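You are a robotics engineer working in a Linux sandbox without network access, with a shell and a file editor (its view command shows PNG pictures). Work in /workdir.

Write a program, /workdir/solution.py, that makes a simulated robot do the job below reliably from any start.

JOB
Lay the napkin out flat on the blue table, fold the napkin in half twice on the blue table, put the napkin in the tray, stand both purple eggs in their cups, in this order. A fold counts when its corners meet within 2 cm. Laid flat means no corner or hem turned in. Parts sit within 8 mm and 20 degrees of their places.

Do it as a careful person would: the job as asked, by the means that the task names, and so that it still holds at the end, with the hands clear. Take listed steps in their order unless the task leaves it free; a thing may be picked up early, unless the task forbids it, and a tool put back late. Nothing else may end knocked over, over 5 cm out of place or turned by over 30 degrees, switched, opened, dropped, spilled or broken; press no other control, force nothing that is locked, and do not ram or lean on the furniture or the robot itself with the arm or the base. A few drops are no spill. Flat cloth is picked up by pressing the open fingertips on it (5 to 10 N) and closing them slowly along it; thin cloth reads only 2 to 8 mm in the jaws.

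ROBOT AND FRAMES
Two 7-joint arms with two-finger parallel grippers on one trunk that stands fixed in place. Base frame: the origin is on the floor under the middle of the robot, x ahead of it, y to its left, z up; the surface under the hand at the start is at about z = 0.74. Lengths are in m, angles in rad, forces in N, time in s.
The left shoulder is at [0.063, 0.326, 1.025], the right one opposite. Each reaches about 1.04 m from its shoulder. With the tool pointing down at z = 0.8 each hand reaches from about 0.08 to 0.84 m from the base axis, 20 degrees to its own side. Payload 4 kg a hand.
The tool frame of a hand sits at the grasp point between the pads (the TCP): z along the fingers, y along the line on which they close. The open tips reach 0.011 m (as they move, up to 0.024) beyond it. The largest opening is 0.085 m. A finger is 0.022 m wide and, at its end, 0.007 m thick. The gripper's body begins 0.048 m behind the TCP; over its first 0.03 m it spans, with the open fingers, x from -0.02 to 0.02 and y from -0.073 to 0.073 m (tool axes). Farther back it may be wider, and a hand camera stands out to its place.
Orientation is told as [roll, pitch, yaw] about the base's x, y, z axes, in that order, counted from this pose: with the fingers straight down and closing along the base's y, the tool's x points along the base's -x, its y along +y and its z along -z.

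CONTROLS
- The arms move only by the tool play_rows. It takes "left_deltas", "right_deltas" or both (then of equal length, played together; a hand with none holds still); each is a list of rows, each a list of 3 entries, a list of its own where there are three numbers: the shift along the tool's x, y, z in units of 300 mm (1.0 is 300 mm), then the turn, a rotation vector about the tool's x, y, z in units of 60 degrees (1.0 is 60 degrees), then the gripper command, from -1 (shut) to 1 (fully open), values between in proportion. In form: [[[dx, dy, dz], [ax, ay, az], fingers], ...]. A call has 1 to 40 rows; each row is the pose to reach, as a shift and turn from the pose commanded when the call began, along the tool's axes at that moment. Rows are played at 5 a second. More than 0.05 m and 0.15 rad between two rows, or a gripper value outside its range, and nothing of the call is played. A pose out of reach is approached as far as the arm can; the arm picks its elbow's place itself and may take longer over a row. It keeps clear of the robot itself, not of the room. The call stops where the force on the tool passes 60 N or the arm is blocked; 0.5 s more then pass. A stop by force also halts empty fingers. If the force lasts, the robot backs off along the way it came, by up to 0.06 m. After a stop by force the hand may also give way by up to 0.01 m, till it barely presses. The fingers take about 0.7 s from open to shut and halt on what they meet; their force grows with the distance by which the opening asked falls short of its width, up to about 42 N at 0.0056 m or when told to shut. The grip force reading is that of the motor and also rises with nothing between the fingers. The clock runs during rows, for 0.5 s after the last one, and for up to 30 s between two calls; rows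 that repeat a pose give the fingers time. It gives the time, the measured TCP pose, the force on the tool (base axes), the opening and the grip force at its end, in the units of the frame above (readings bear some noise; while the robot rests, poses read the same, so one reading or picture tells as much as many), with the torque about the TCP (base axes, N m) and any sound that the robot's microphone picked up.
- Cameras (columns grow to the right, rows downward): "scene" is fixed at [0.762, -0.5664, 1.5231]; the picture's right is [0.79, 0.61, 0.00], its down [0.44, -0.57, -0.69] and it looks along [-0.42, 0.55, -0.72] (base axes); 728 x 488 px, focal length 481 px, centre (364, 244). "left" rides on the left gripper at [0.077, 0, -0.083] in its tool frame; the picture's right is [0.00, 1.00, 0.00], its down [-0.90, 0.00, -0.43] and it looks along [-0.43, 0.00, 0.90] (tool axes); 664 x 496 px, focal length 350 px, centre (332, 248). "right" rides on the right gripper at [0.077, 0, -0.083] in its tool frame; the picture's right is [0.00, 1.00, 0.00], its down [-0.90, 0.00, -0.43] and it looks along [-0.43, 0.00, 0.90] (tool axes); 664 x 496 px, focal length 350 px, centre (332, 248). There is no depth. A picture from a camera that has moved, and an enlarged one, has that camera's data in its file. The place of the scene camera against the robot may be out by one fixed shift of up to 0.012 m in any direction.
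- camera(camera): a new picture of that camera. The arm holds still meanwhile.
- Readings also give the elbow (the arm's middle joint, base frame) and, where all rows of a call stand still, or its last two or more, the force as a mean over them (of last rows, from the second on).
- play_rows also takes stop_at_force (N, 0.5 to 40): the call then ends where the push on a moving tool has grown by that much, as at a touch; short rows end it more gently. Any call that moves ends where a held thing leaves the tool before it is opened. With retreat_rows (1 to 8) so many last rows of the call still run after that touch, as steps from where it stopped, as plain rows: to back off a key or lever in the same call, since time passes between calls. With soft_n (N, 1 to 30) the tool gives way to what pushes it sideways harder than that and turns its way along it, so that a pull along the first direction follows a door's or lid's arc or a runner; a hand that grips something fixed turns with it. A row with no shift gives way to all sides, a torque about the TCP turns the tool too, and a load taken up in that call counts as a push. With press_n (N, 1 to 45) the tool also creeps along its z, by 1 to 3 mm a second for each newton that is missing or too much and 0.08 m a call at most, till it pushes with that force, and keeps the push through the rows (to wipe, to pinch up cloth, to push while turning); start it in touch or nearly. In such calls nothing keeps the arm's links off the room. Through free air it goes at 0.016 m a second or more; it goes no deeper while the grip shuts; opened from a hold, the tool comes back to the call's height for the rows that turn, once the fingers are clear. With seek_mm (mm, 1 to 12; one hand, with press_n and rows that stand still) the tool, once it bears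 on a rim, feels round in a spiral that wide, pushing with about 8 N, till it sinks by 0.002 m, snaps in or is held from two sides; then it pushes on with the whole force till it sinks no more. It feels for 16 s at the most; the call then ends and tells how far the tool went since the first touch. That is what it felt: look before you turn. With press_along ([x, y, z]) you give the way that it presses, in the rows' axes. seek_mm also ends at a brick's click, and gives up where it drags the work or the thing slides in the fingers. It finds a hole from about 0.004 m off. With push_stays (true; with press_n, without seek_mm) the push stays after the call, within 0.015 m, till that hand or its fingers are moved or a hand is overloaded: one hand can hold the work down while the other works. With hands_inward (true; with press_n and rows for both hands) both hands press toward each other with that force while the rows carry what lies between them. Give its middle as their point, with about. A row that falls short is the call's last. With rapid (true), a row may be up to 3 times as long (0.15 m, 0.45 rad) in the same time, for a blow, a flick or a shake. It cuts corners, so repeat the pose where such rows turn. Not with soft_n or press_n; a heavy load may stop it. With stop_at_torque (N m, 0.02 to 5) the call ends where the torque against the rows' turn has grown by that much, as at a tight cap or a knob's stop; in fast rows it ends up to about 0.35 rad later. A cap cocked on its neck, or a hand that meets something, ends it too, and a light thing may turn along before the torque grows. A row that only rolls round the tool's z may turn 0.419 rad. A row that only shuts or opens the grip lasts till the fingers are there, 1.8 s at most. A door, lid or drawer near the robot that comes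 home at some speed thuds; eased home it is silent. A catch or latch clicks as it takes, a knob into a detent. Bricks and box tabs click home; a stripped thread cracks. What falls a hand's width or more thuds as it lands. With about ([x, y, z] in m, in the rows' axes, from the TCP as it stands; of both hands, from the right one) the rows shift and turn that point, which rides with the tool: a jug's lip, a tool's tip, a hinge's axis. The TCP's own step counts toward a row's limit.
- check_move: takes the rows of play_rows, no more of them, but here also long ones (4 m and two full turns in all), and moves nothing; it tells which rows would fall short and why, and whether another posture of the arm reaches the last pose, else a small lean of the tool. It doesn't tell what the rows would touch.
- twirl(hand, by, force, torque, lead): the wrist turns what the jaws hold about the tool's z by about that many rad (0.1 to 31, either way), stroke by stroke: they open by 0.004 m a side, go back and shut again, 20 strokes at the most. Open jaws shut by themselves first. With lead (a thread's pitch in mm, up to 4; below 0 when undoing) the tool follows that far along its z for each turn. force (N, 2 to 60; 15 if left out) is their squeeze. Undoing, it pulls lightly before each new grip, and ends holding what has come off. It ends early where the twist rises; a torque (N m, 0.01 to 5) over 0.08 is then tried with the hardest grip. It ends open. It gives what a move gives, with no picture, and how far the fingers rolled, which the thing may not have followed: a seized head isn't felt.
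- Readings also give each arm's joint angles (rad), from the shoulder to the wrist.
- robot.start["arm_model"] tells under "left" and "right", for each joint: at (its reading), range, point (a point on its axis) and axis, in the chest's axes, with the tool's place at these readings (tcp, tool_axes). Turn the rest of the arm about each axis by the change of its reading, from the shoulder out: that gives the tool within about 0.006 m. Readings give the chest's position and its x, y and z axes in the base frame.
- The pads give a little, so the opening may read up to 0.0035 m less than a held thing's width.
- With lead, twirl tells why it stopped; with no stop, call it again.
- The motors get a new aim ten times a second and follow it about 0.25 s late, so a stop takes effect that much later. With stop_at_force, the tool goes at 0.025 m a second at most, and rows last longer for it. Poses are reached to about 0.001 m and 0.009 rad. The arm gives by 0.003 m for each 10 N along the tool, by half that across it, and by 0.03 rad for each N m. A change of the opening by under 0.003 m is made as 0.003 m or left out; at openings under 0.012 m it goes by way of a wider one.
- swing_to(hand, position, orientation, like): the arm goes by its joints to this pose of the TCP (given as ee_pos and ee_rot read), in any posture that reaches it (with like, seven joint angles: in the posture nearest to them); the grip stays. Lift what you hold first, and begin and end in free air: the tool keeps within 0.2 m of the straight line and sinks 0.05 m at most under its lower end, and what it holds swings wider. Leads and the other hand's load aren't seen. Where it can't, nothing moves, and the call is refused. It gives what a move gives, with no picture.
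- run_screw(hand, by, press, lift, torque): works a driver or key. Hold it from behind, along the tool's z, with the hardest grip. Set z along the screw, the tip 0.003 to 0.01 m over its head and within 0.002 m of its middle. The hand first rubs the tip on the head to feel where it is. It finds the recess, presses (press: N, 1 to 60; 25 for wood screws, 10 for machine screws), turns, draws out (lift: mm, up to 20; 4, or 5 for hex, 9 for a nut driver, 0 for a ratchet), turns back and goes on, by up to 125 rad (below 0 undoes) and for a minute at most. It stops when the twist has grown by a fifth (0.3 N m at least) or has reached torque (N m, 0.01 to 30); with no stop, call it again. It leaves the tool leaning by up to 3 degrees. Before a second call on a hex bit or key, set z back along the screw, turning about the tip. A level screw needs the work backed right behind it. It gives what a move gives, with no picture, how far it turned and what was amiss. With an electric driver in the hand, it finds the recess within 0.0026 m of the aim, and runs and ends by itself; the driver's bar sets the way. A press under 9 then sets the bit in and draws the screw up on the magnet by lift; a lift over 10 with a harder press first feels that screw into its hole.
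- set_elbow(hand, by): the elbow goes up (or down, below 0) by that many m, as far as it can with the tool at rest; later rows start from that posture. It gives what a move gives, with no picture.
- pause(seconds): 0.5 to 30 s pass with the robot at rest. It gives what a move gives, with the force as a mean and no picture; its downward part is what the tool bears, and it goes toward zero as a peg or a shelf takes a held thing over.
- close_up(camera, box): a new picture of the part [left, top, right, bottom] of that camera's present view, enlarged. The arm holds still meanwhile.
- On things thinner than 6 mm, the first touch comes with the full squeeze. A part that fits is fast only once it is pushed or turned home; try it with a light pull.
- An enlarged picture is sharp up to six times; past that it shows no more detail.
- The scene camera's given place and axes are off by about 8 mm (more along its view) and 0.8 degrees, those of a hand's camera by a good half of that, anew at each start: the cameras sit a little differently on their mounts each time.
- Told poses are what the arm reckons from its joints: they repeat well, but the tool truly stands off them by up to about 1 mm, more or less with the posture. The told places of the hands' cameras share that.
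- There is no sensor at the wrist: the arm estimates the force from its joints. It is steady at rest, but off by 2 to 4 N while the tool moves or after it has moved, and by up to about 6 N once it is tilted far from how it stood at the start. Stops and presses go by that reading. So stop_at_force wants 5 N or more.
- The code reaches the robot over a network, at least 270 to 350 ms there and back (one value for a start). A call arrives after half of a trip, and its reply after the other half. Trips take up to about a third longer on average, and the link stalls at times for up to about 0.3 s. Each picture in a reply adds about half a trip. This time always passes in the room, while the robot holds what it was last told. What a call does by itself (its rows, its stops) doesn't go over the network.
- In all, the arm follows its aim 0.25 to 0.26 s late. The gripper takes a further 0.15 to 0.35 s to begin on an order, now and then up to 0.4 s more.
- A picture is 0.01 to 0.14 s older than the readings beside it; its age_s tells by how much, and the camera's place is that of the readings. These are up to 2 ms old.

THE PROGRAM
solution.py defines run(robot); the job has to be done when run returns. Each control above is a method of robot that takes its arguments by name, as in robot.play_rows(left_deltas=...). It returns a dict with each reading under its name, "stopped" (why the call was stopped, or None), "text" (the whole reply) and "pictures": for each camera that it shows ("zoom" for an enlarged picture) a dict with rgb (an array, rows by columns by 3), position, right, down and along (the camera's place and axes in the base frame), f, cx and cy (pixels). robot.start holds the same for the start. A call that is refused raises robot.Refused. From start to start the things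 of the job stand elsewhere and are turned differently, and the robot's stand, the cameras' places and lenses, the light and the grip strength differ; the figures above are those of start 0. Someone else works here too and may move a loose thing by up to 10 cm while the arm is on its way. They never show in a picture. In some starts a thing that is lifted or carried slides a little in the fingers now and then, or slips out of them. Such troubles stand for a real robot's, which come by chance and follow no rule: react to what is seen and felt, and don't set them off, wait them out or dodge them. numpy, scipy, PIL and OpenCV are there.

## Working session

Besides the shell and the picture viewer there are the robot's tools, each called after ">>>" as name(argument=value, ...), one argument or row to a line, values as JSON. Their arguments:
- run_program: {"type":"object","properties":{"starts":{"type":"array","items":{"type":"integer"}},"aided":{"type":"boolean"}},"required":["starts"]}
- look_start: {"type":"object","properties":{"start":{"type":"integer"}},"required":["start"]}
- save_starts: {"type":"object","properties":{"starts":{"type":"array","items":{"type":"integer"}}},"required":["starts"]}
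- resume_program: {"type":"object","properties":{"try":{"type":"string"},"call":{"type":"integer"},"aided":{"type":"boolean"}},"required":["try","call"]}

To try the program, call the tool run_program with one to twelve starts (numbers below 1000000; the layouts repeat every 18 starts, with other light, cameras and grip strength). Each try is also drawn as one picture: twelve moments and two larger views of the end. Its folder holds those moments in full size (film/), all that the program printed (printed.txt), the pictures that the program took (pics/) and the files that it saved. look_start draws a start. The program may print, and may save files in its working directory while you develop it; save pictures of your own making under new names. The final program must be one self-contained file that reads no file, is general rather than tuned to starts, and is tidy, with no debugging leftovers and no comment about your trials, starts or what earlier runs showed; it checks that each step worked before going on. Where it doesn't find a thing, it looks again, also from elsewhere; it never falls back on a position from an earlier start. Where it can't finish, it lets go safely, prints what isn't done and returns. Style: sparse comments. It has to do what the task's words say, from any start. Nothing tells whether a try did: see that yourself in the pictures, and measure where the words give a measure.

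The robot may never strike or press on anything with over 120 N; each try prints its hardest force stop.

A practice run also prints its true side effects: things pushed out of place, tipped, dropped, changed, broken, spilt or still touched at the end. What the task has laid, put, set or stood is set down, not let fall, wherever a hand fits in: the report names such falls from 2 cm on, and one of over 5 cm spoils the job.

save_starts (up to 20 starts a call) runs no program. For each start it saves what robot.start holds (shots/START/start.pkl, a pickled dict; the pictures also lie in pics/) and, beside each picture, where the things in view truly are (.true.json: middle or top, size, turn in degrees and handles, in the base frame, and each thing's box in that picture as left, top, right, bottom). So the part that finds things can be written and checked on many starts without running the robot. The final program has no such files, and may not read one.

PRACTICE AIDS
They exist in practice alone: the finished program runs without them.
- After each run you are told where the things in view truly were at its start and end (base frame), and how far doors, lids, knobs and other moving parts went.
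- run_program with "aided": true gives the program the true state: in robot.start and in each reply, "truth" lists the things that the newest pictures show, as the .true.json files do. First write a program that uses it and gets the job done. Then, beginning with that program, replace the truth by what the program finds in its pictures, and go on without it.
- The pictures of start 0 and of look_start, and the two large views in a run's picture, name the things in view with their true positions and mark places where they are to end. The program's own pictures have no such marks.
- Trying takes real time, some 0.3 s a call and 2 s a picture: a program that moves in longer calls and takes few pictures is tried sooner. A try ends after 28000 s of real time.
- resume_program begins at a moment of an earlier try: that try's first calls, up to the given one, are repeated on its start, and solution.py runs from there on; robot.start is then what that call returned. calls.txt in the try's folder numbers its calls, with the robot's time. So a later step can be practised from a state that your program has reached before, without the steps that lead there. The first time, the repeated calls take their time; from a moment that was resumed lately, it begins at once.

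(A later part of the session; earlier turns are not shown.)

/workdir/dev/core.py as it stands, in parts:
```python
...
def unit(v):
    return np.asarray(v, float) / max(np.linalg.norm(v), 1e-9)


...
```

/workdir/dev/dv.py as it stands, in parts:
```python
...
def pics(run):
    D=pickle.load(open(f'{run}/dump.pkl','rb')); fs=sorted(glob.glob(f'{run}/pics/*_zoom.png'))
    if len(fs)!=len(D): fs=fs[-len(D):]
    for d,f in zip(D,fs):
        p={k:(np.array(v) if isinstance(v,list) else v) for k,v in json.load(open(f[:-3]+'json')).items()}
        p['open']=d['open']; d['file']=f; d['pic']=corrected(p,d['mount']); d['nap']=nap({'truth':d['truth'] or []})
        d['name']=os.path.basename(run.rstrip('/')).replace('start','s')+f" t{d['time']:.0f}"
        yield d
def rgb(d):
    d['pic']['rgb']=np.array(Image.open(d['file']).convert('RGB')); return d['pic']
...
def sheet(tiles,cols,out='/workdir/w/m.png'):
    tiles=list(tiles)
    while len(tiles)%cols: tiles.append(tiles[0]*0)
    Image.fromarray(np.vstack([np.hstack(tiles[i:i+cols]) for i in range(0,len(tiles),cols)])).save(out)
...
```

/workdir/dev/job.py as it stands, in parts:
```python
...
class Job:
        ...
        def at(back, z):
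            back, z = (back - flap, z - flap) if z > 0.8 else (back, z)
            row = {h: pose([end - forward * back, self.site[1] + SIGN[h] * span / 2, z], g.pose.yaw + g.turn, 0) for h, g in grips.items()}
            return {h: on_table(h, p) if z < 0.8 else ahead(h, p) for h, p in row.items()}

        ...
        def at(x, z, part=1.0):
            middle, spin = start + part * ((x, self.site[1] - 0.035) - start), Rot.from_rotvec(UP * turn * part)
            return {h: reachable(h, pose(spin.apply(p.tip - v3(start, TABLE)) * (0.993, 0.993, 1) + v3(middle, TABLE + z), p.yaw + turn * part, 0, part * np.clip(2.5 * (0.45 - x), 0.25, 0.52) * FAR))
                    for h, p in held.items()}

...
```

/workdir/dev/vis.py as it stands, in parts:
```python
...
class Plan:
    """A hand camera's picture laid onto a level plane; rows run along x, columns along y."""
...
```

```bash
cd /workdir/dev; sed -n 283,305p job.py; cat job2.py
```

```text
        A = self.arms
        A.go(({hand: p.moved(0.04 * UP)}, 0.035), ({hand: p}, 0.015))

    def iron(self, point, way):
        """The right hand holds the cloth down while the left one strokes it that way, out over the point."""
        A = self.arms
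        pin, start = (grounded(pose(v3(point - behind * way, TABLE + 0.002), A.at[h].yaw, 0, lean * way))
                      for h, behind, lean in (("right", 0.15, -0.6), ("left", 0.08, 0.3)))
        self.set_down("right", pin)
        A.play([{"right": A.at["right"]}] * 4, press_n=11, press_along=(-UP @ pin.rot).tolist(), push_stays=True)
        self.set_down("left", start)
        A.play([{"left": A.at["left"].moved(v3(way) * d)} for d in [0] * 2 + list(np.arange(14) * 0.0072)], press_n=4, press_along=(-UP @ start.rot).tolist())
        A.go(({h: A.at[h].moved(0.045 * UP) for h in HANDS}, 0.025))

    # Laying flat

    def draw_apart(self, span):
        """Lifts the held cloth a little and draws the hands that far apart, or until it is taut; gives how far they are."""
        A = self.arms
        self.carry(({h: reachable(h, A.at[h].moved(0.06 * UP)) for h in HANDS}, 0.02))
        chord = A.at["left"].tip - A.at["right"].tip
        more = span - np.linalg.norm(chord)
        if more > 0.005 and self.holding():

    # The tray

    def look_at_tray(self):
        """The napkin as it shows in the tray, if it does; finds the tray anew."""
        A = self.arms
        TAG[0] = "tray"  #D
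        for aside in ((0, 0), (0.1, 0), (0, 0.1), (0, -0.1)):
            A.travel({"right": aimed("right", v3(self.tray + aside, RIM), 0.62, lean=(-0.25, 0)), "left": self.rest("left")})
            pic = A.shot("right")
            tray = find_tray(pic)
            if tray:
                self.tray, self.tray_way = tray
                cloth = find_cloth_in_tray(pic, *tray)
                placed(A, cloth, self.tray)  #D
                return cloth
        raise GiveUp("the tray was not found")

    def steer(self, pull, lead):
        """Moves the held tip until the napkin's middle, that far behind it, lies on the tray's."""
        A = self.arms
        A.travel({"left": aimed("left", v3(self.tray, RIM), 0.55, lean=(-0.15, 0.45))}, height=1.0)
        aside = 0
        for _ in range(3):
            TAG[0] = "steer"  #D
            pic, now = A.shot("left"), A.at["right"]
            cloth = find_cloth_in_tray(pic, self.tray, self.tray_way, now.tip[:2])
            if not cloth:
                break
            off = self.tray - now.tip[:2] - lead * unit(cloth.middle - now.tip[:2])
            held_off(A, off)  #D
            if np.linalg.norm(off) < 0.003 or np.linalg.norm(off) > 0.04:
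                break
            # The napkin swings as it follows, so its middle makes only a part of a sideways step.
            step = np.clip(aside + 2 * off @ perp(pull), -0.022, 0.022) - aside
            aside += step
            if not A.go(({"right": now.moved(v3(off @ pull * pull + step * perp(pull))).but(yaw=now.yaw + step / 0.16)}, 0.006, 3)):
                break

    def draw_in(self, cloth):
        """Pinches the napkin's folded tip and draws it over the rim, toward the tray's far right corner."""
        A = self.arms
        f = cloth.facing(FAR)
        inward, pull = unit(f[2] - f[0]), unit(self.tray_way - perp(self.tray_way))
        point = f[0] + 0.012 * inward
        grips = [grip_at("right", point, heading(angle(inward) + skew), (-0.026, 0.026), heading(angle(-pull) + skew)) for skew in PI / 2 - np.arange(5) * 0.18]
        grip = min(grips, key=lambda g: max(awkward(g.pose) + 100 * abs(g.pose.rot[2, 1]), 0.4))
        lead = dist(grip.pose.tip[:2], f.mean(0))
        end = (lead - 0.008) * heading(-PI / 4 - 0.08)

        def at(xy, z, turn):
            place = self.tray + xy[0] * self.tray_way + xy[1] * perp(self.tray_way)
            return {"right": reachable("right", pose(v3(place, z), grip.pose.yaw + grip.turn + turn, 0))}

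        if self.pinch({"right": grip}, [(0, 0, 0), (0.007, 0.007, 0)], press=4):
            if self.carry(({"right": A.at["right"].moved(0.02 * UP)}, 0.012), (at((-0.03, 0.2), 0.765, -0.8), 0.012, 6),
                          (at((-0.04, 0.16), 0.79, -0.8), 0.015), (at((-0.045, 0.05), 0.79, -0.8), 0.015), (at((-0.04, -0.028), 0.775, -0.4), 0.015),
                          (at(end + (-0.028, 0.008), 0.76, 0.1), 0.015), (at(end, 0.751, 0), 0.01)):
                self.steer(pull, lead)
        self.let_go(["right"], 0.04)

    def into_tray(self):
        """Folds the napkin and brings it into the tray; takes it out again if it does not lie well there."""
        cloth = self.fold_napkin()
        while self.arms.reply["time"] < PATIENCE + 200:
            self.look_at_tray()
            self.draw_in(cloth)
            inside = self.look_at_tray()
            if inside and dist(inside.middle, self.tray) < 0.008 and not inside.faults(self.tray_way, self.kind, 0.009):
                return
            if VAR.get("accept") and inside:  #D
                return log("REJECT")  #D
            cloth = inside or self.folded()
            if inside or not self.neat(cloth, 2):
                self.shake_out(cloth)
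                cloth = self.fold_napkin()
        raise GiveUp("the napkin would not go into the tray")

    # Eggs

    def egg_scene(self):
        """Rough places of both eggs, and points on the stand and on the tray's rim."""
        A = self.arms
        A.straighten("right")
        eggs = []
        for aside in ((0.08, -0.13), (0.2, -0.13), (-0.05, -0.13), (0.08, 0.2)):
            aim = self.tray + aside
            A.travel({"right": aimed("right", v3(aim, TABLE), 0.68, lean=(-0.3, 0)), "left": self.rest("left")}, height=0.88)
            pic = A.shot("right")
            if aside == (0.08, -0.13):
                self.tray, self.tray_way = find_tray(pic) or (self.tray, self.tray_way)
                plan = Plan(pic, aim - 0.35, aim + 0.35, TABLE + 0.008, 0.003)
            eggs += [p for p, _ in find_eggs(pic) if all(dist(p, q) > 0.03 for q in eggs)]
            if len(eggs) >= 2:
                break
        r, g, b = plan.rgb.transpose(2, 0, 1)
        stand = plan.opened(g > 1.35 * np.maximum(r, b), 0.012)
        rim = self.over_tray(plan.grid, 0.002) & ~self.over_tray(plan.grid, -0.008)
        return eggs, [np.insert(plan.grid[stand], 2, TABLE + 0.015, 1), np.insert(plan.grid[rim], 2, RIM, 1)]

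    def egg_view(self, near):
        pic = self.arms.shot("right")
        return [(pic["position"], outline) for p, outline in find_eggs(pic, near[2]) if dist(p, near) < 0.025][:1]

    def egg_views(self, near):
        """The egg's outlines from two sides and from above."""
        across = perp(unit((near - SHOULDER["right"])[:2]))
        views = []
        for lean in (0.5, -0.5, 0):
            self.arms.travel({"right": aimed("right", near, 0.26, lean=lean * across - (0.1, 0))}, height=0.86)
            views += self.egg_view(near)
        return views

    def look_at_cups(self):
        A = self.arms
        for far, within in ((0.3, 0.04), (0.55, 0.15), (0.3, 0.04)):
            near = self.cups.mean(0)
            A.travel({"right": aimed("right", v3(near, CUP_TOP), far, lean=(-0.18, 0))}, height=0.88)
            pic = A.shot("right")
            eggs = [next((cup for cup in self.cups if dist(cup, p[:2]) < 0.009), p) for p, _ in find_eggs(pic)]
            cups = find_cups(pic, near, within, eggs)
            log("cups", cups)  #D
            if cups is not None:
                self.cups = cups
                if dist(cups.mean(0), near) < 0.02 and within < 0.1:
                    return
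        raise GiveUp("the cups were not found")

    def move_egg(self, egg, views, cup, tops, others):
        """Takes the egg to the cup in the best way that the arm can do; tells whether there was one."""
        A = self.arms
        rims = [np.insert(c + 0.0235 * WAYS, 2, CUP_TOP, 1) for c in self.cups]
        domes = [np.insert(p[:2] + r * WAYS, 2, SEAT + z, 1) for p in others for r, z in ((0.021, 0.008), (0.016, 0.02), (0.011, 0.026), (0.005, 0.028))]
        relief = Relief(np.vstack(tops + rims + domes))
        options = [(worth - sum(dist(grip.wrist, p.wrist) < 0.02 and abs(grip.yaw - p.yaw) < 0.3 for p in self.tried) - 2 * (z > 0.85), grip, end, z)
                   for worth, grip, end in ways_to_cup(egg, cup, relief) for z in (0.804, 0.855)]
        options.sort(key=lambda option: -option[0])
        for worth, grip, end, z in options[:40] + options[40::25]:
            across = [{"right": p.but(tip=v3(p.tip, z), width=EGG_SHUT)} for p in (grip, end)]
            path = [row["right"] for row in between(*across, 0.015)]
            if (all(ease(p, relief) > 0 for p in [grip.back(0.04), grip.back(0.08), *path, end.back(0.04), end.back(0.08)])
                    and (z > 0.85 or all(dist(p.tip[:2], q[:2]) > 0.052 for p in path for q in others))):
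                approach = A.way_to({"right": grip.back(0.08)}, 0.88)
                log("  try", round(worth, 2), grip.tip, grip.yaw, grip.lean, end.tip, end.yaw, end.lean, z)  #D
                if A.can(*approach, {"right": grip}, *across, {"right": end}):
                    break
        else:
            return False
        self.tried.append(grip)
        A.go(*approach)
        last = self.egg_view(egg.middle)
        seen = last and fit_egg(views + last, egg.middle)
        if not seen or dist(seen.middle, egg.middle) > 0.003 or seen.axis @ egg.axis < 0.95:
            return True
        if A.go(({"right": grip}, 0.02), stop_at_force=12):
            A.play([{"right": grip.but(width=w)} for w in (0.052, 0.045, EGG_SHUT, EGG_SHUT)])
            log("  grip", A.reply["time"], A.width("right"), A.reply["right_grasp_force"], A.reply["right_joint angles"])  #D
            if A.width("right") > EGG_SHUT + 0.002 and A.go((across[0], 0.012), (across[1], 0.02), (across[1], 1, 2)):
                A.go(({"right": end}, 0.01), stop_at_force=12)
                log("  set", A.reply["time"], A.width("right"), A.force("right"), A.reply["right_joint angles"])  #D
            elif A.width("right") > EGG_SHUT + 0.002:
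                A.go((across[0], 0.02), ({"right": grip.but(width=EGG_SHUT)}, 0.012))
            A.play([{"right": A.at["right"].but(width=w)} for w in [0.046] * 8 + [0.052] * 4 + [EGG_OPEN] * 3])
        A.go(({"right": A.at["right"].back(0.08)}, 0.02))
        return True

    def stand_eggs(self):
        self.tried = []
        for _ in range(12):
            places, tops = self.egg_scene()
            self.look_at_cups()
            cup_of = [next((k for k in (0, 1) if dist(p[:2], self.cups[k]) < 0.02), None) for p in places]
            log("EGGS", self.arms.reply["time"], np.array(places), cup_of, egg_truth(self.arms))  #D
            standing = 0
            for i in sorted(range(len(places)), key=lambda i: (cup_of[i] is None, dist(places[i][:2], self.tray))):
                views = self.egg_views(places[i])
                egg = fit_egg(views, places[i])
                if egg and cup_of[i] is not None and egg.axis[2] > 0.975 and egg.middle[2] < SEAT + 0.004:
                    standing += 1
                elif egg:
                    cup = self.cups[cup_of[i] if cup_of[i] is not None else int(0 in cup_of)]
                    if self.move_egg(egg, views, cup, tops, [p for p in places if p is not places[i]]):
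                        break
            if standing == 2:
                return
        raise GiveUp("the eggs would not both stand in their cups")
```

```bash
cd /workdir/dev; cat vis.py egg.py
```

```text
def project(pic, pts):
    d = np.asarray(pts, float) - pic["position"]
    w = np.maximum(d @ pic["along"], 1e-6)
    return np.stack([d @ pic["right"] / w * pic["f"] + pic["cx"] - 0.5,
                     d @ pic["down"] / w * pic["f"] + pic["cy"] - 0.5], -1)


def onto(pic, uv, z):
    u, v = (np.asarray(uv, float) + 0.5 - [pic["cx"], pic["cy"]]).T / pic["f"]
    ray = np.multiply.outer(u, pic["right"]) + np.multiply.outer(v, pic["down"]) + pic["along"]
    return pic["position"][:2] + ray[..., :2] * (z - pic["position"][2]) / ray[..., 2:]


def corrected(pic, mount):
    told = np.stack([pic["right"], pic["down"], pic["along"]], 1)
    right, down, along = (told @ Rot.from_rotvec(mount[:3]).as_matrix()).T
    return dict(pic, position=pic["position"] + told @ mount[3:], right=right, down=down, along=along)


class Plan:
    """A hand camera's picture laid onto a level plane; rows run along x, columns along y."""

    def __init__(self, pic, lo, hi, z, res=0.001):
        self.lo, self.res = np.array(lo, float), res
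        self.grid = np.stack(np.meshgrid(np.arange(lo[0], hi[0], res), np.arange(lo[1], hi[1], res), indexing="ij"), -1)
        u, v = project(pic, np.insert(self.grid, 2, z, -1)).astype(np.float32).transpose(2, 0, 1)
        self.rgb = cv2.remap(pic["rgb"], u, v, cv2.INTER_LINEAR).astype(np.float32)
        rows, cols = pic["rgb"].shape[:2]
        fingers = np.interp(abs(u - pic["cx"]) / pic["f"], *FINGERS) if pic.get("open", True) else 0.05
        self.seen = (u > 0) & (v > 0) & (u < cols - 1) & (v < rows - 1) & ((v - pic["cy"]) / pic["f"] < fingers)
        r, _, b = cv2.GaussianBlur(self.rgb, (0, 0), 0.7).transpose(2, 0, 1)
        self.warm = (r - b) / (r + b + 8)

    def xy(self, rc):
        return self.lo + np.asarray(rc, float) * self.res

    def at(self, img, xy):
        return ndimage.map_coordinates(img, np.moveaxis((xy - self.lo) / self.res, -1, 0), np.float32, order=1)

    def disc(self, across):
        n = int(across / self.res) | 1
        return cv2.getStructuringElement(cv2.MORPH_ELLIPSE, (n, n))

    def opened(self, mask, across):
        return cv2.morphologyEx(mask.astype(np.uint8), cv2.MORPH_OPEN, self.disc(across)) > 0

    def blobs(self, mask, least):
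        n, labels, stats, _ = cv2.connectedComponentsWithStats(mask.astype(np.uint8))
        return [labels == i for i in sorted(range(1, n), key=lambda i: -stats[i, 4]) if stats[i, 4] * self.res ** 2 > least]


def find_tray(pic):
    """Middle of the tray and the direction of its long side."""
    plan = Plan(pic, (0.1, -0.6), (0.9, 0.3), RIM, 0.002)
    wood = plan.seen & (plan.warm > 0.15) & (plan.rgb[..., 0] > 0.95 * plan.rgb[..., 1])
    pieces = plan.blobs(plan.opened(wood, 0.03), 0.001)
    for n in range(1, len(pieces) + 1):
        box = cv2.boxPoints(cv2.minAreaRect(plan.grid[np.any(pieces[:n], 0)].astype(np.float32))).astype(float)
        short, long = sorted((box[1] - box[0], box[2] - box[1]), key=np.linalg.norm)
        if dist([np.linalg.norm(long), np.linalg.norm(short)], TRAY) < 0.02:
            return box.mean(0), unit(long) * np.sign(long[0])
    return None


def find_rims(pic, near, within):
    """Middles of what look like cups' rims, the plainest first."""
    plan = Plan(pic, near - within - 0.07, near + within + 0.07, CUP_TOP)
    blue = np.log(cv2.GaussianBlur(plan.rgb[..., 2], (0, 0), 0.8) + 10)

    def ring(way, r):
        return np.roll(blue, tuple(np.rint(-way * r / plan.res).astype(int)), (0, 1))

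    def exact(middle):
        radii = CUP_R + np.arange(-0.003, 0.003, 0.0001)
        ridge = sum(w * plan.at(blue, middle + WAYS[:, None] * (radii + d)[:, None]) for w, d in ((2, 0), (-1, 0.003), (-1, -0.003)))
        rim = middle + WAYS * radii[ridge.argmax(1), None]
        return optimize.least_squares(lambda c: np.linalg.norm(rim - c[:2], axis=1) - c[2], [*middle, CUP_R],
                                      loss="soft_l1", f_scale=0.0003).x[:2]

    score = sum(np.clip(ring(w, CUP_R) - np.maximum(ring(w, CUP_R - 0.004), ring(w, CUP_R + 0.004)), -0.05, 0.1) for w in WAYS) / 32
    score[cv2.erode(plan.seen.astype(np.uint8), plan.disc(0.056), borderValue=0) == 0] = 0
    peaks = np.argwhere((score == ndimage.maximum_filter(score, 15)) & (score > 0.015))
    return [exact(plan.xy(p)) for p in sorted(peaks, key=lambda p: -score[tuple(p)])[:6]]


def find_cups(pic, near, within, eggs=()):
    """Middles of the two cups, the left one first; a cup may be hidden under one of the eggs."""
    places = find_rims(pic, near, within) + [egg[:2] for egg in eggs]
    pairs = (np.array([p, q]) for i, p in enumerate(places) for q in places[:i] if abs(dist(p, q) - CUP_GAP) < 0.006)
    return next((pair[np.argsort(-pair[:, 1])] for pair in pairs), None)


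def calibrate(views):
    """Mount errors of the hand cameras from views (hand, picture, the cups in it); also the cups and the misfit."""
    pixels = [project(pic, np.insert(cups, 2, CUP_TOP, 1)) for _, pic, cups in views]

    def misfit(x):
        mount, cups = dict(zip(HANDS, x[:12].reshape(2, 6))), x[12:].reshape(2, 2)
        off = [onto(corrected(pic, mount[h]), uv, CUP_TOP) - cups for (h, pic, _), uv in zip(views, pixels)]
        return np.concatenate([np.ravel([(d.mean(0) / 0.001, (d[0] - d[1]) / 0.0004) for d in off]),
                               x[:12] / np.tile([0.015] * 3 + [0.008] * 3, 2)])

    fit = optimize.least_squares(misfit, np.r_[np.zeros(12), views[-1][2].ravel()], loss="soft_l1", x_scale=0.01)
    return dict(zip(HANDS, fit.x[:12].reshape(2, 6))), fit.x[12:].reshape(2, 2), abs(fit.fun[:-12]).max()


def fit_line(pts):
    middle = pts.mean(0)
    _, s, axes = np.linalg.svd(pts - middle, full_matrices=False)
    return middle, axes[0], s[1] / math.sqrt(len(pts))


def begun_at(frame, way):
    """The anticlockwise corners, beginning at the side that faces that way."""
    return np.roll(frame, -min(range(4), key=lambda i: perp(unit(frame[i - 3] - frame[i])) @ way), 0)


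def square_of(mm, a, b):
    return np.mgrid[-mm:mm + 1, -mm:mm + 1].reshape(2, -1).T @ np.array([a, b]) / 1000


KINDS = ((0, 0), (0, 1), (1, 0), (1, 1))
Corner = namedtuple("Corner", "p a b kind match")


class Cloth:
    """The napkin's outline in a plan, anticlockwise, a point to the millimetre."""

    def __init__(self, plan, mask, known):
        self.plan, self.mask = plan, mask
        self.area = mask.sum() * plan.res ** 2
        self.middle = plan.grid[mask].mean(0)
        line = max(cv2.findContours(mask.astype(np.uint8), cv2.RETR_EXTERNAL, cv2.CHAIN_APPROX_NONE)[0], key=len)
        line = ndimage.gaussian_filter1d(plan.xy(line[:, 0, ::-1]), 1.0, axis=0, mode="wrap")
        line = np.vstack([line, line[:1]])
        run = np.r_[0, np.cumsum(np.linalg.norm(np.diff(line, axis=0), axis=1))]
        line = np.stack([np.interp(np.arange(0, run[-1], 0.001), run, k) for k in line.T], -1)
        self.line = line if cross(line, np.roll(line, -1, 0)).sum() > 0 else line[::-1]
        self.true = plan.at(cv2.erode(known.astype(np.uint8), plan.disc(0.008), borderValue=0), self.line) > 0.99
        self.whole = self.true.mean() > 0.995

    def index(self, p):
        return int(np.linalg.norm(self.line - p, axis=1).argmin())

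    def gap(self, p):
        return dist(self.line[self.index(p)], p)

    def edge(self, p):
        """The place on the outline nearest to p, and the way inward from it."""
        part = self.line.take(self.index(p) + np.arange(-13, 14), axis=0, mode="wrap")
        return part.mean(0), perp(unit(part[-8:].mean(0) - part[:8].mean(0)))

    def weave(self, places, a, b, n, kinds=KINDS):
        """Where among the places n by n checks start best: how well, there, and which of the first two stripes are yellow."""
        g = (np.arange(3 * n) + 0.5) / 3
        v = self.plan.at(self.plan.warm, places[:, None, None] + CHECK * (g[:, None, None] * a + g[:, None] * b)).reshape(len(places), -1)
        v -= v.mean(1, keepdims=True)
        models = [np.array([0, 0.33, 1])[((g.astype(int) + i) % 2)[:, None] + (g.astype(int) + j) % 2].ravel() for i, j in kinds]
        match = v @ np.array([unit(m - m.mean()) for m in models]).T / (np.linalg.norm(v, axis=1, keepdims=True) + 1e-9)
        i, k = np.unravel_index(match.argmax(), match.shape)
        return float(match[i, k]), places[i], kinds[k]

    def kind(self):
        """Whether the outermost stripes of the flat napkin are yellow, at its right and at its far hem."""
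        f = self.facing(FAR)
        a, b = unit(f[1] - f[0]), unit(f[3] - f[0])
        return self.weave(f.mean(0) + square_of(5, a, b), a, b, 6)[2]

    def top_corner(self, centre, a, b, kind, least):
        """Follows the top layer's checks from the napkin's centre out to its corner of that kind; None if they break off."""
        p, kinds = centre + (2 * CHECK - 0.002) * (a + b), [kind, (1 - kind[0], 1 - kind[1])]
        self.chain = []  #D
        for k in range(8):
            match, p, _ = self.weave(p + CHECK * (a + b) + square_of(3 if k else 14, a, b), a, b, 2, [kinds[k % 2]])
            self.chain.append(match)  #D
            if match < least:
                return None
        return p + 2 * CHECK * (a + b)

    def points(self):
        """The outline's pointed places, the likeliest true corners first."""
        c, n = self.line, len(self.line)
        a, b = np.roll(c, -14, 0) - c, np.roll(c, 14, 0) - c
        turn = np.arctan2(cross(a, b), (a * b).sum(1)) % (2 * PI)
        found = []
        for i in np.flatnonzero((turn == ndimage.minimum_filter1d(turn, 21, mode="wrap")) & (turn < 2.3)):
            sides = [(i + s * np.arange(3, 26)) % n for s in (1, -1)]
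            (m, a, bend_a), (k, b, bend_b) = (fit_line(c[s]) for s in sides)
            a, b = a * np.sign(a @ (m - c[i])), b * np.sign(b @ (k - c[i]))
            if cross(a, b) > 0.5 and self.true[sides].all():
                p = m + a * cross(k - m, b) / cross(a, b)
                (small, _, kind), (large, _, same) = (max((self.weave(p[None], a * s, b * s, k) for s in (0.92, 1, 1.1)), key=lambda w: w[0]) for k in (2, 3))
                kind, same = sum(kind), sum(same)
                faults = 0.6 * max(abs(a @ b) - 0.2, 0) + 200 * max(bend_a, bend_b, 0.0006) - 0.12 + 60 * max(dist(p, c[i]) - 0.003, 0)
                found.append(Corner(p, a, b, kind, 0.7 * small + 0.3 * large * (kind == same) - faults))
        return sorted(found, key=lambda k: -k.match)

    def frame(self):
        """The four corners of the outline's straight sides, anticlockwise."""
        box = cv2.boxPoints(cv2.minAreaRect(self.line.astype(np.float32))).astype(float)
        box = box if cross(box[1] - box[0], box[2] - box[1]) > 0 else box[::-1]
        sides = []
        for p, q in zip(box, np.roll(box, -1, 0)):
            along, depth = (self.line - p) @ unit(q - p), (self.line - p) @ perp(unit(q - p))
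            part = self.line[(along > 0.03) & (along < dist(p, q) - 0.03) & (depth < 0.05)]
            part = part if len(part) > 20 else np.linspace(p, q)
            for _ in range(3):
                middle, way, _ = fit_line(part)
                part = part[(part - middle) @ perp(way) * np.sign(way @ (q - p)) < 0.005]
            sides.append((middle, way))
        return np.array([m + a * cross(k - m, b) / cross(a, b) for (m, a), (k, b) in zip(sides, sides[-1:] + sides)])

    def flat(self, share, side, blunt, dent):
        """Whether it shows that share of a square, with no shorter side, no blunter corner and no deeper dent."""
        if self.area < share * SIDE ** 2:
            return False
        frame = self.frame()
        sides = np.roll(frame, -1, 0) - frame
        within = np.min([(self.line - p) @ perp(unit(s)) for p, s in zip(frame, sides)], 0)
        log("  square", float(self.area / SIDE ** 2), float(np.linalg.norm(sides, axis=1).min()), [round(1000 * self.gap(p)) for p in frame], float(within.max()))  #D
        return np.linalg.norm(sides, axis=1).min() > side and max(map(self.gap, frame)) < blunt and within.max() < dent

    def facing(self, way):
        return begun_at(self.frame(), way)

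    def folds(self, crease):
        """How often it is folded in half, roughly, with the first crease facing that way; 0 if not so."""
        if not 0.2 < self.area / SIDE ** 2 < 0.56:
            return 0
        f = self.facing(crease)
        sides = np.linalg.norm(np.roll(f, -1, 0) - f, axis=1)
        count = 1 if sides[0] > 0.26 else 2
        return count * int(abs(sides * (count / 2, 1, count / 2, 1) - SIDE / 2).max() < 0.03 and perp(unit(f[0] - f[1])) @ crease > 0.9)

    def faults(self, crease, kind, slack=0.0):
        """For each open corner of the folded napkin that does not meet, by its side, how far its top layer is off; None if turned in."""
        f, (i, j) = self.facing(crease), kind
        sides, middle = np.linalg.norm(np.roll(f, -1, 0) - f, axis=1), (f[0] + f[1]) / 2
        across, found = unit(f[2] + f[3] - 2 * middle), {}
        if sides[0] > 0.26:
            quarters = {"left": (middle, f[1], f[2], (1 - i, 1 - j), sides[1]), "right": (middle, f[0], f[3], (i, 1 - j), sides[3])}
        else:
            quarters = {"left": (f[0], f[1], f[2], (i, j), sides)}
        for h, (centre, end, corner, stripes, sizes) in quarters.items():
            top = self.top_corner(centre, unit(end - centre), across, stripes, 0.72 - 15 * slack)
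            log("  corner", h, np.rint(sizes * 1000), round(1000 * self.gap(corner)), round(min(self.chain), 2), top is not None and np.rint(1000 * (top - corner)))  #D
            if top is None or dist(top, corner) > 0.0135 + slack or self.gap(corner) > 0.011 + slack or abs(sizes - 0.1775).max() > 0.0145 + slack:
                found[h] = None if top is None else top - corner
        return found


def find_cloth(plan, known, near=None):
    """The checked cloth among the warm-coloured patches of the known part of the plan."""
    known = known & plan.seen
    if known.mean() < 0.1:
        return None
    table = np.percentile(plan.warm[known], 10)
    checks = abs(plan.warm - cv2.blur(plan.warm, plan.disc(0.03).shape)) > 0.08
    yellow = (plan.rgb[..., 1] > 1.4 * plan.rgb[..., 2]) & (plan.rgb[..., 0] > plan.rgb[..., 1])
    blobs = plan.blobs(plan.opened(known & (plan.warm > table + 0.17), 0.003), 0.001)
    blobs = [b for b in blobs if checks[b].mean() > 0.2 and yellow[b].mean() > 0.08]
    if near is not None:
        blobs.sort(key=lambda b: np.linalg.norm(plan.grid[b] - near, axis=1).min())
    return Cloth(plan, ndimage.binary_fill_holes(blobs[0]), known) if blobs else None


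def find_cloth_in_tray(pic, tray, way, hand=(0, 0)):
    """The napkin on the tray's floor, where its white and yellow checks differ from the wood, but for the part round the hand."""
    plan = Plan(pic, tray - 0.22, tray + 0.22, TRAY_FLOOR + 0.005)
    u, v = (plan.grid - tray) @ way, (plan.grid - tray) @ perp(way)
    floor = plan.seen & (abs(u) < TRAY[0] / 2 - 0.012) & (abs(v) < TRAY[1] / 2 - 0.012)
    yellow = plan.opened(floor & (plan.warm > np.median(plan.warm[floor]) + 0.15), 0.005)
    white = plan.opened(floor & (plan.warm < np.median(plan.warm[floor]) - 0.12), 0.005)
    white &= (u < 0.095) | (abs(v) > 0.07)
    checked = cv2.morphologyEx((yellow | white).astype(np.uint8), cv2.MORPH_CLOSE, np.ones((31, 31))) > 0
    blobs = plan.blobs(checked & (np.linalg.norm(plan.grid - hand, axis=2) > 0.06), 0.01)
    if not blobs:
        return None
    hull = cv2.convexHull(cv2.findNonZero(blobs[0].astype(np.uint8)))
    return Cloth(plan, cv2.fillConvexPoly(np.zeros(floor.shape, np.uint8), hull, 1) > 0, floor)


Egg = namedtuple("Egg", "middle axis")


def find_eggs(pic, z=CUP_TOP):
    """For each egg its rough middle, taken to be that high, and its outline as the normals of planes that touch it."""
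    r, g, b = cv2.GaussianBlur(pic["rgb"].astype(np.float32), (0, 0), 1.0).transpose(2, 0, 1)
    purple = cv2.morphologyEx((np.minimum(r, b) > 1.1 * g + 2).astype(np.uint8), cv2.MORPH_OPEN, np.ones((5, 5)))
    for line in cv2.findContours(purple, cv2.RETR_EXTERNAL, cv2.CHAIN_APPROX_NONE)[0]:
        extent = ((line[:, 0] + 0.5 - [pic["cx"], pic["cy"]]) @ WAYS.T).max(0) + 0.3
        normals = np.c_[WAYS, -extent / pic["f"]] @ np.array([pic["right"], pic["down"], pic["along"]])
        normals /= np.linalg.norm(normals, axis=1, keepdims=True)
        ray = np.linalg.lstsq(normals, np.full(len(WAYS), -0.023), rcond=None)[0]
        scale = (z - pic["position"][2]) / ray[2]
        if 0.7 < scale < 1.35:
            yield pic["position"] + ray * scale, normals[normals[:, 2] > -0.25]


def fit_egg(views, near):
    """The egg, its axis toward the pointed end, that fits the views (camera's place, outline); None if none does."""
    if len(views) < 2:
        return None
    normals, offsets = np.vstack([n for _, n in views]), np.concatenate([n @ (eye - near) for eye, n in views])

    def misfit(x):
        u = normals @ unit(x[3:])
        bulge = np.sqrt(EGG_R ** 2 * (1 - u * u) + (EGG_L * u) ** 2) - EGG_POINT * u * (1 - u * u)
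        return np.r_[normals @ x[:3] + 1000 * (bulge - offsets), np.linalg.norm(x[3:]) - 1]

    fits = [optimize.least_squares(misfit, [0, 0, 0, *axis], loss="soft_l1", f_scale=0.3)
            for axis in (UP, *map(v3, WAYS[::8]), *(unit(v3(way, 1)) for way in WAYS[4::8]))]
    best = min(fits, key=lambda fit: (fit.x[5] < -0.4, fit.cost))
    axis = unit(best.x[3:])
    log("  fit", len(views), near + best.x[:3] / 1000, axis, float(np.median(abs(best.fun))))  #D
    return Egg(near + best.x[:3] / 1000, axis) if np.median(abs(best.fun)) < 1 else None


EGG_OPEN, EGG_SHUT = 0.062, 0.038
# The hand as boxes: spans along the tool's x and y, and back from the fingertips.
HAND_BOXES = (((-0.011, 0.011), (0.031, 0.039), (0.003, 0.04)), ((-0.014, 0.014), (0.031, 0.06), (0.04, 0.07)),
              ((-0.02, 0.02), (0.0, 0.07), (0.072, 0.11)), ((-0.054, 0.1), (0.0, 0.02), (0.1, 0.14)),
              ((-0.046, 0.1), (0.0, 0.046), (0.14, 0.18)), ((-0.046, 0.046), (0.0, 0.046), (0.18, 0.38)))
HAND_POINTS = np.array([(x, s * y, -z) for box in HAND_BOXES for s in (1, -1)
                        for x, y, z in itertools.product(*(np.linspace(a, b, 2 + int((b - a) / 0.014)) for a, b in box))])


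class Relief:
    """The heights of what stands on the table, from points on its tops, with sloping flanks for a margin."""

    def __init__(self, tops, res=0.002):
        self.res, self.lo, self.size = res, tops.min(0)[:2] - 0.03, ((np.ptp(tops, axis=0)[:2] + 0.06) / res).astype(int)
        heights = np.full(self.size, TABLE)
        np.maximum.at(heights, self.cells(tops), tops[:, 2])
        self.heights = ndimage.grey_dilation(heights, structure=-5 * res * np.maximum(np.hypot(*np.mgrid[-8:9, -8:9]) - 1.5, 0))

    def cells(self, points):
        return tuple(np.clip(np.rint((points[:, :2] - self.lo) / self.res).astype(int), 0, self.size - 1).T)

    def gap(self, points):
        return (points[:, 2] - self.heights[self.cells(points)]).min()


def ease(p, relief):
    """How well the right hand can take this pose, by its reach, its wrist's bend and twist and its room; below zero it cannot."""
    arm, rot = p.wrist - SHOULDER["right"], p.rot
    reach = np.linalg.norm(arm)
    if not 0.29 < reach < REACH:
        return -9
    dip = math.acos((reach ** 2 + FOREARM ** 2 - UPPER_ARM ** 2) / (2 * reach * FOREARM))
    x, y, z = Rot.from_rotvec(dip * v3(perp(unit(arm[:2])))).apply(arm / reach) @ rot
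    bend, twist, gap = math.acos(z), math.atan2(y, x), relief.gap(p.tip + HAND_POINTS @ rot.T)
    if not (0.45 < bend < 1.9 and abs(twist) < 2.45 and gap > 0.001):
        return -9
    return (3 + 50 * min(gap, 0.012) - 2 * abs(reach - 0.55) - 0.5 * (bend - 1.25) ** 2 - 0.1 * twist ** 2
            - 0.6 * p.lean @ p.lean - abs(rot[2, 1]))


def egg_grips(egg, pitch, width, level=0.25):
    """Poses that close across the egg's axis, with the fingers at that angle to it."""
    side = unit(np.cross(UP, egg.axis) + (0, 1e-6, 0))
    frame = np.stack([np.cross(side, egg.axis), side, egg.axis], 1)
    for rot in frame @ Rot.from_euler("ZY", [(angle(w), pitch) for w in WAYS]).as_matrix() @ FLIP:
        if rot[2, 2] < -0.66 and abs(rot[2, 1]) < level:
            p = pose_of(egg.middle + 0.008 * rot[:, 2], rot, width)
            yield p.but(yaw=fit_yaw("right", p.tip, p.yaw, 0, 2 * PI))


def ways_to_cup(egg, cup, relief):
    """Pairs of a grip and a pose at the cup, each with its worth; a lying egg may be left aslant there, to be taken anew."""
    goals = [(0, Egg(v3(cup, SEAT), UP))]
    if egg.axis[2] < 0.5:
        goals += [(2 * tilt, Egg(v3(cup + 0.003 * way, SEAT - 0.001), v3(way * math.sin(tilt), math.cos(tilt))))
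                  for tilt in (0.8, 1.05) for way in WAYS[::2]]
    for pitch in np.arange(-7, 8) * PI / 12:
        grips = [(ease(p, relief), p) for p in egg_grips(egg, pitch, EGG_OPEN)]
        ends = [(ease(p, relief) - cost, p) for cost, goal in goals for p in egg_grips(goal, pitch, EGG_SHUT, 0.01)] if grips else []
        for (a, grip), (b, end) in itertools.product(grips, ends):
            if min(a, b) > -5:
                yield a + b - 0.1 * abs(end.yaw - grip.yaw), grip, end
```

```bash
cd /workdir/dev; cat dbg.py m10.py m6.py build.sh fq.sh dv.py; cat t37.py
```

```text
VAR, SID = {}, [0]
RES = "0"


def report(tag, A, cloth, k=None):
    T = nap(A.seen)
    c = np.array(T["own_corners"]) if T else np.zeros((4, 3))
    out = []
    for q in (cloth.points() if cloth else []):
        j = int(np.argmin(np.linalg.norm(c[:, :2] - q.p, axis=1)))
        if (q.match > 0.55 or dist(c[j, :2], q.p) < 0.008) and (k is None or dist(k.p, q.p) < 0.03):
            d = np.round((q.p - c[j, :2]) * 1000).astype(int)
            out.append(f"c{j}k{q.kind}:{q.match:.2f}({d[0]},{d[1]})")
    if tag == "close":
        return log("  close", *out)
    log(tag, A.reply["time"], T and T["lies_open"], "top", T and T["top_z"], [round(dist(c[i], c[i - 1]) * 1000) for i in range(4)], "z", np.round((c[:, 2] - TABLE) * 1000).astype(int),
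        cloth and f"area {cloth.area / SIDE ** 2:.3f} {'' if cloth.whole else 'CUT'}", *out)


def run(robot):
    import traceback, pickle
    try:
        main(robot)
    except Exception:
        log("CRASH", traceback.format_exc())
    pickle.dump(DUMP, open("dump.pkl", "wb"))


def gaps(tag, A):
    T = nap(A.seen)
    if T:
        c = np.array(T["own_corners"])
        d = sorted(round(dist(p, q) * 1000) for p, q in itertools.combinations(c, 2))
        log(tag, A.reply["time"], "open", T["lies_open"], "gap", d[:2] if T["lies_open"] > 0.38 else d[-1])


REF = []


def corners(tag, A, shoot=False, cam="left"):
    if shoot:
        TAG[0] = tag
        A.shot(cam)
    T = nap(A.seen)
    if T:
        c = np.array(T["own_corners"])
        q = np.stack([(c[:, :2] - REF[0]) @ REF[1], (c[:, :2] - REF[0]) @ REF[2], c[:, 2] - TABLE], 1)
        log("  @" + tag, str(np.round(q * 1000).astype(int).tolist()).replace(" ", ""), round(1000 * max(dist(p, q) for p in c for q in c)),
            round(1000 * max(dist(p[:2], q[:2]) for p in c for q in c)), [A.width(h) for h in HANDS if A.width(h) < 0.02])


def egg_truth(A):
    return [(t["centre"], t["yaw"], t["tilt"]) for t in A.seen.get("truth", []) if t["name"] == "purple egg"]


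def hung(tag, A, along, origin=None, cam="left"):
    TAG[0] = tag
    A.shot(cam)
    T = nap(A.seen)
    if T:
        c = np.array(T["own_corners"])
        o = np.mean([A.at[h].tip[:2] for h in HANDS], 0) if origin is None else origin
        q = np.stack([(c[:, :2] - o) @ along, (c[:, :2] - o) @ perp(along), c[:, 2] - TABLE], 1)
        log("  @" + tag, str(np.round(q * 1000).astype(int).tolist()).replace(" ", ""), [A.width(h) for h in HANDS if A.width(h) < 0.02])


def placed(A, cloth, tray):
    T, tr = nap(A.seen), next((t for t in A.seen.get("truth", []) if "tray" in t["name"]), None)
    if cloth and T and tr:
        c = np.array((tr.get("centre") or tr.get("top") or tr["top_centre"])[:2])
        C = np.array(T["own_corners"])
        log("TRAY", A.reply["time"], "gap", round(1000 * max(dist(p, q) for p in C for q in C)), "open", T["lies_open"], "true off", np.rint((np.array(T["centre"][:2]) - c) * 1000), "seen", np.rint((cloth.middle - tray) * 1000))


def resumed(robot):
    J = Job(robot); A = J.arms
    t = min(CAL, key=lambda t: abs(t - robot.start["time"]))
    log("resumed", robot.start["time"], t)
    l, r, J.cups, J.tray, J.tray_way = map(np.array, CAL[t])
    A.mount, J.edge = {"left": l, "right": r}, J.tray[0] - 0.205
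    J.site = np.array([max(J.edge + 0.05, 0.31) + SIDE / 2, J.tray[1] + 0.38])
    return J, A


def stag(tag, A, inward, cam="right"):
    """corners relative to the lowest-index bottom layer, in layer order by the first look"""
    TAG[0] = tag
    A.shot(cam)
    T = nap(A.seen)
    if T:
        c = np.array(T["own_corners"])
        o = c[np.argmin(c[:, 2])] if not VAR.get("o") else c[VAR["o"][0]]
        VAR.setdefault("o", [int(np.argmin(c[:, 2]))])
        q = np.stack([(c - o)[:, :2] @ inward, (c - o)[:, :2] @ perp(inward), c[:, 2] - o[2]], 1)
        log("  @" + tag, str(np.round(q * 1000).astype(int).tolist()).replace(" ", ""), round(1000 * max(dist(p, q) for p in c for q in c)), [A.width(h) for h in HANDS if A.width(h) < 0.02])




P = {}


def held_off(A, off):
    T, tr = nap(A.seen), next((t for t in A.seen.get("truth", []) if "tray" in t["name"]), None)
    if T and tr:
        c = np.array((tr.get("centre") or tr.get("top") or tr["top_centre"])[:2])
        C = np.array(T["own_corners"])
        log("  @held", "gap", round(1000 * max(dist(p, q) for p in C for q in C)), "true", np.rint((np.array(T["centre"][:2]) - c) * 1000), "seen", np.rint(-off * 1000), "yaw", T.get("yaw"))
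    else:
        log("  @held seen", np.rint(-off * 1000))


MARK = {}


def mark(A, origin, along, pairs):
    T = nap(A.seen)
    MARK.clear()
    if T:
        c = np.array(T["own_corners"])
        a = (c[:, :2] - origin) @ along
        moving, fixed = [i for i in range(4) if a[i] < -0.17], [i for i in range(4) if a[i] >= -0.17]
        if pairs:
            moving.sort(key=lambda i: -c[i, 1]); fixed.sort(key=lambda i: -c[i, 1])
        else:
            moving.sort(key=lambda i: -c[i, 2]); fixed.sort(key=lambda i: c[i, 2]); fixed = fixed[:1] * 2 + fixed[1:]
        MARK.update(c=c, along=along, moving=moving, fixed=fixed)


def pair(tag, A, shoot=False, cam="left"):
    if shoot:
        TAG[0] = tag
        A.shot(cam)
    T = nap(A.seen)
    if T and MARK:
        c, al = np.array(T["own_corners"]), MARK["along"]
        M = np.array([v3(al), v3(perp(al)), UP])
        f = lambda v: str(np.rint(M @ v * 1000).astype(int).tolist()).replace(" ", "")
        log("  @" + tag, *[f(c[i] - c[j]) for i, j in zip(MARK["moving"], MARK["fixed"])], "B", *[f(c[j] - MARK["c"][j]) for j in MARK["fixed"][-2:]], [A.width(h) for h in HANDS if A.width(h) < 0.02])


def whole(tag, J, f):
    A = J.arms
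    TAG[0] = tag
    for cam in HANDS[:1 + (tag in ("lifted", "high"))][::-1]:
        A.shot(cam, WHOLE)
        DUMP[-1].update(f=f, kind=J.kind, at={h: tuple(p) for h, p in A.at.items()})
    pair(tag, A)


def main(robot):
    J, A, sid = known(robot)
    VAR.update(limit=170, accept=1, short=0.078, aside=-0.004, press=9, tilt=0.03, slide=0.006)
    J.shake_out = J.open_up = lambda *cloth: 1 / 0
    try:
        J.fold_napkin()
    except ZeroDivisionError:
        pass


def main(robot):
    J = Job(robot); A = J.arms
    J.survey()
    VAR.update(limit=620, accept=1)
    flatten = J.flatten

    def first():
        J.flatten = flatten
        square = flatten()
        VAR["redo"] = A.reply["time"] < 215
        return square

    J.flatten = first
    J.into_tray()
    if A.reply["time"] < 420:
        J.stand_eggs()
        log("DONE", A.reply["time"])
#!/bin/bash
cd /workdir/dev; cat core.py vis.py egg.py job.py job2.py ids.py times.py cal30.py dbg.py $1 > ../solution.py; python -m pyflakes ../solution.py 2>/dev/null; python -c "import ast;ast.parse(open('../solution.py').read())"
python undef.py ../solution.py
#!/bin/bash
for r in "$@"; do echo "== $(basename $r)"; awk '/^VARIANT/{s=1; printf "\n"; next} /^REDO/{print; s=0} /^CYCLE/{s=0; printf "%s ", $2} /^SLIDE/{printf "slide "} /!|Error|^TRAY|REJECT|DONE/{print; next} s{print}' $r/log.txt | grep -E "${F:-^w|^slide|@(carried|look)|FOLD|MEND|corner|missed|lost|!|Error|TRAY|REDO|REJECT|DONE}" | awk '!(p==$0){print} {p=$0}' | sed -E "s/ \[\]//; s/\('(l|r)[a-z]+', \[([^]]*)\], [0-9.]+, /(\1 \2 /g; s/\.0\b//g; s/'//g; s/, /,/g; s/  corner (l|r)[a-z]+/ \1/; s/ open / /" | awk '{ if ($0 ~ /^ [lr] |^FOLD|^MEND|^REDO/) printf " %s", $0; else printf "\n%s", $0 } END {print ""}' | cut -c1-250; done
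import pickle, json, glob, os, sys
from PIL import Image
_d=os.path.dirname(os.path.abspath(__file__))
exec(open(_d+'/core.py').read()); exec(open(_d+'/vis.py').read())
def pics(run):
    D=pickle.load(open(f'{run}/dump.pkl','rb')); fs=sorted(glob.glob(f'{run}/pics/*_zoom.png'))
    if len(fs)!=len(D): fs=fs[-len(D):]
    for d,f in zip(D,fs):
        p={k:(np.array(v) if isinstance(v,list) else v) for k,v in json.load(open(f[:-3]+'json')).items()}
        p['open']=d['open']; d['file']=f; d['pic']=corrected(p,d['mount']); d['nap']=nap({'truth':d['truth'] or []})
        d['name']=os.path.basename(run.rstrip('/')).replace('start','s')+f" t{d['time']:.0f}"
        yield d
def rgb(d):
    d['pic']['rgb']=np.array(Image.open(d['file']).convert('RGB')); return d['pic']
def tile(d,span,px,centre=None,marks=True):
    pic=rgb(d); T=d['nap']
    c=np.array(centre if centre is not None else T['centre'][:2] if T else onto(pic,[332,248],TABLE))
    pl=Plan(pic,c-span/2,c+span/2+span/px,0.741,span/px); im=np.ascontiguousarray(pl.rgb[:px,:px][::-1,::-1].clip(0,255).astype('u1'))
    if T and marks:
        for j,q in enumerate(T['own_corners']):
            rc=(np.array(q[:2])-pl.lo)/pl.res; P=(int(px-1-rc[1]),int(px-1-rc[0]))
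            cv2.circle(im,P,2,(255,0,0),-1); cv2.putText(im,f"{j}",(P[0]+3,P[1]),0,0.4,(255,0,0),1)
    cv2.putText(im,d['name']+(f" {T['lies_open']}" if T else '')+' '+d['tag'],(2,11),0,0.4,(255,255,255),1)
    return im
def sheet(tiles,cols,out='/workdir/w/m.png'):
    tiles=list(tiles)
    while len(tiles)%cols: tiles.append(tiles[0]*0)
    Image.fromarray(np.vstack([np.hstack(tiles[i:i+cols]) for i in range(0,len(tiles),cols)])).save(out)
def high(d): return d['pic']['position'][2]>1.2 and d['time']>73
if __name__=='__main__':
    cols,span,px=int(sys.argv[1]),float(sys.argv[2]),int(sys.argv[3]); cond=sys.argv[4]
    sheet([tile(d,span,px) for r in sys.argv[5:] for d in pics(r) if eval(cond,globals(),dict(d=d,t=d['time'],tag=d['tag']))][:60],cols)
from dv import *
T=[]
for r in sys.argv[1:]:
    ds=[d for d in pics(r) if d['tag'] in ('lifted','high','mid','low','carried') and d['hand']=='left' and 'f' in d]
    T.append(np.hstack([cv2.resize(np.array(Image.open(d['file']).convert('RGB')),(320,239),interpolation=cv2.INTER_AREA) for d in ds[:5]]))
sheet(T,1)
```

```bash
cd /workdir/dev; cat > t38.py <<'E'
from dv import *
fin={20:(-2,3),25:(2,-7),26:(-13,1),27:(-6,-4),28:(-11,-3),29:(-8,-7),30:(-20,-21),34:(-6,-8),36:(-22,-5),37:(-8,-1),39:(5,3),33:(0,0)}
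T=[]
for r in sorted(glob.glob('../runs/082_*')):
    s=int(r.split('start')[-1]) if 'start' in r else int(r.split('_')[-1].lstrip('s'))
    ds=[d for d in pics(r) if d['tag'] in ('high','mid','low','carried') and d['hand']=='left' and 'f' in d]
    out=[]; row=[]
    for d in ds[-4:]:
        f=d['f']; along, across = unit(f[2] - f[3]), unit(f[0] + f[1] - f[2] - f[3])
        pic=rgb(d); pic['open']=False
        c=(f[1]+f[2])/2-0.12*along
        pl=Plan(pic,c-0.15,c+0.15,0.741+(0.01 if d['tag'] in('high','mid') else 0.006))
        xs=np.arange(0.27,0.1,-0.001)
        res=[]
        for near in (0.04,0.08,0.12):
            pts=f[1]-near*across-xs[:,None]*along
            w=pl.at(pl.warm,pts); sn=pl.at(pl.seen.astype('f4'),pts)>0.99
            tab=np.percentile(pl.warm[pl.seen],10)
            k=np.flatnonzero(sn&(w>tab+0.17))
            res.append(round(1000*xs[k[0]]) if len(k) and k[0]>0 and sn[k[0]-1] else -1)
        out.append(res)
        im=np.ascontiguousarray(pl.rgb[:300,:300][::-1,::-1].clip(0,255).astype('u1'))
        cv2.putText(im,f"s{s} {d['tag']}",(2,11),0,0.4,(255,255,255),1)
        row.append(im)
    print(s,fin[s],out)
    if s in (20,30,36,39): T+=row
sheet(T,4)
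E
python t38.py
```

```text
20 (-2, 3) [[175, 177, -1], [172, 175, -1], [-1, -1, -1], [-1, 143, -1]]
25 (2, -7) [[177, 177, 179], [178, 178, -1], [-1, -1, -1], [-1, 159, -1]]
26 (-13, 1) [[182, 186, -1], [179, 183, -1], [-1, -1, -1], [-1, -1, -1]]
27 (-6, -4) [[180, 180, 181], [176, 178, -1], [-1, -1, -1], [-1, -1, -1]]
28 (-11, -3) [[190, 191, 190], [183, 184, -1], [-1, -1, -1], [-1, -1, -1]]
29 (-8, -7) [[178, 179, 178], [175, 176, -1], [-1, -1, -1], [-1, -1, -1]]
30 (-20, -21) [[181, 184, -1], [182, 184, -1], [-1, -1, -1], [-1, -1, -1]]
33 (0, 0) [[181, 183, -1], [179, 181, -1], [-1, -1, -1], [-1, -1, -1]]
34 (-6, -8) [[177, 180, 182], [177, 180, -1], [-1, -1, -1], [-1, -1, -1]]
36 (-22, -5) [[179, 181, 182], [177, 181, -1], [-1, -1, -1], [-1, -1, -1]]
37 (-8, -1) [[179, 183, 186], [179, 182, -1], [-1, -1, -1], [-1, -1, -1]]
39 (5, 3) [[178, 178, -1], [174, 175, -1], [-1, -1, -1], [-1, -1, -1]]
```

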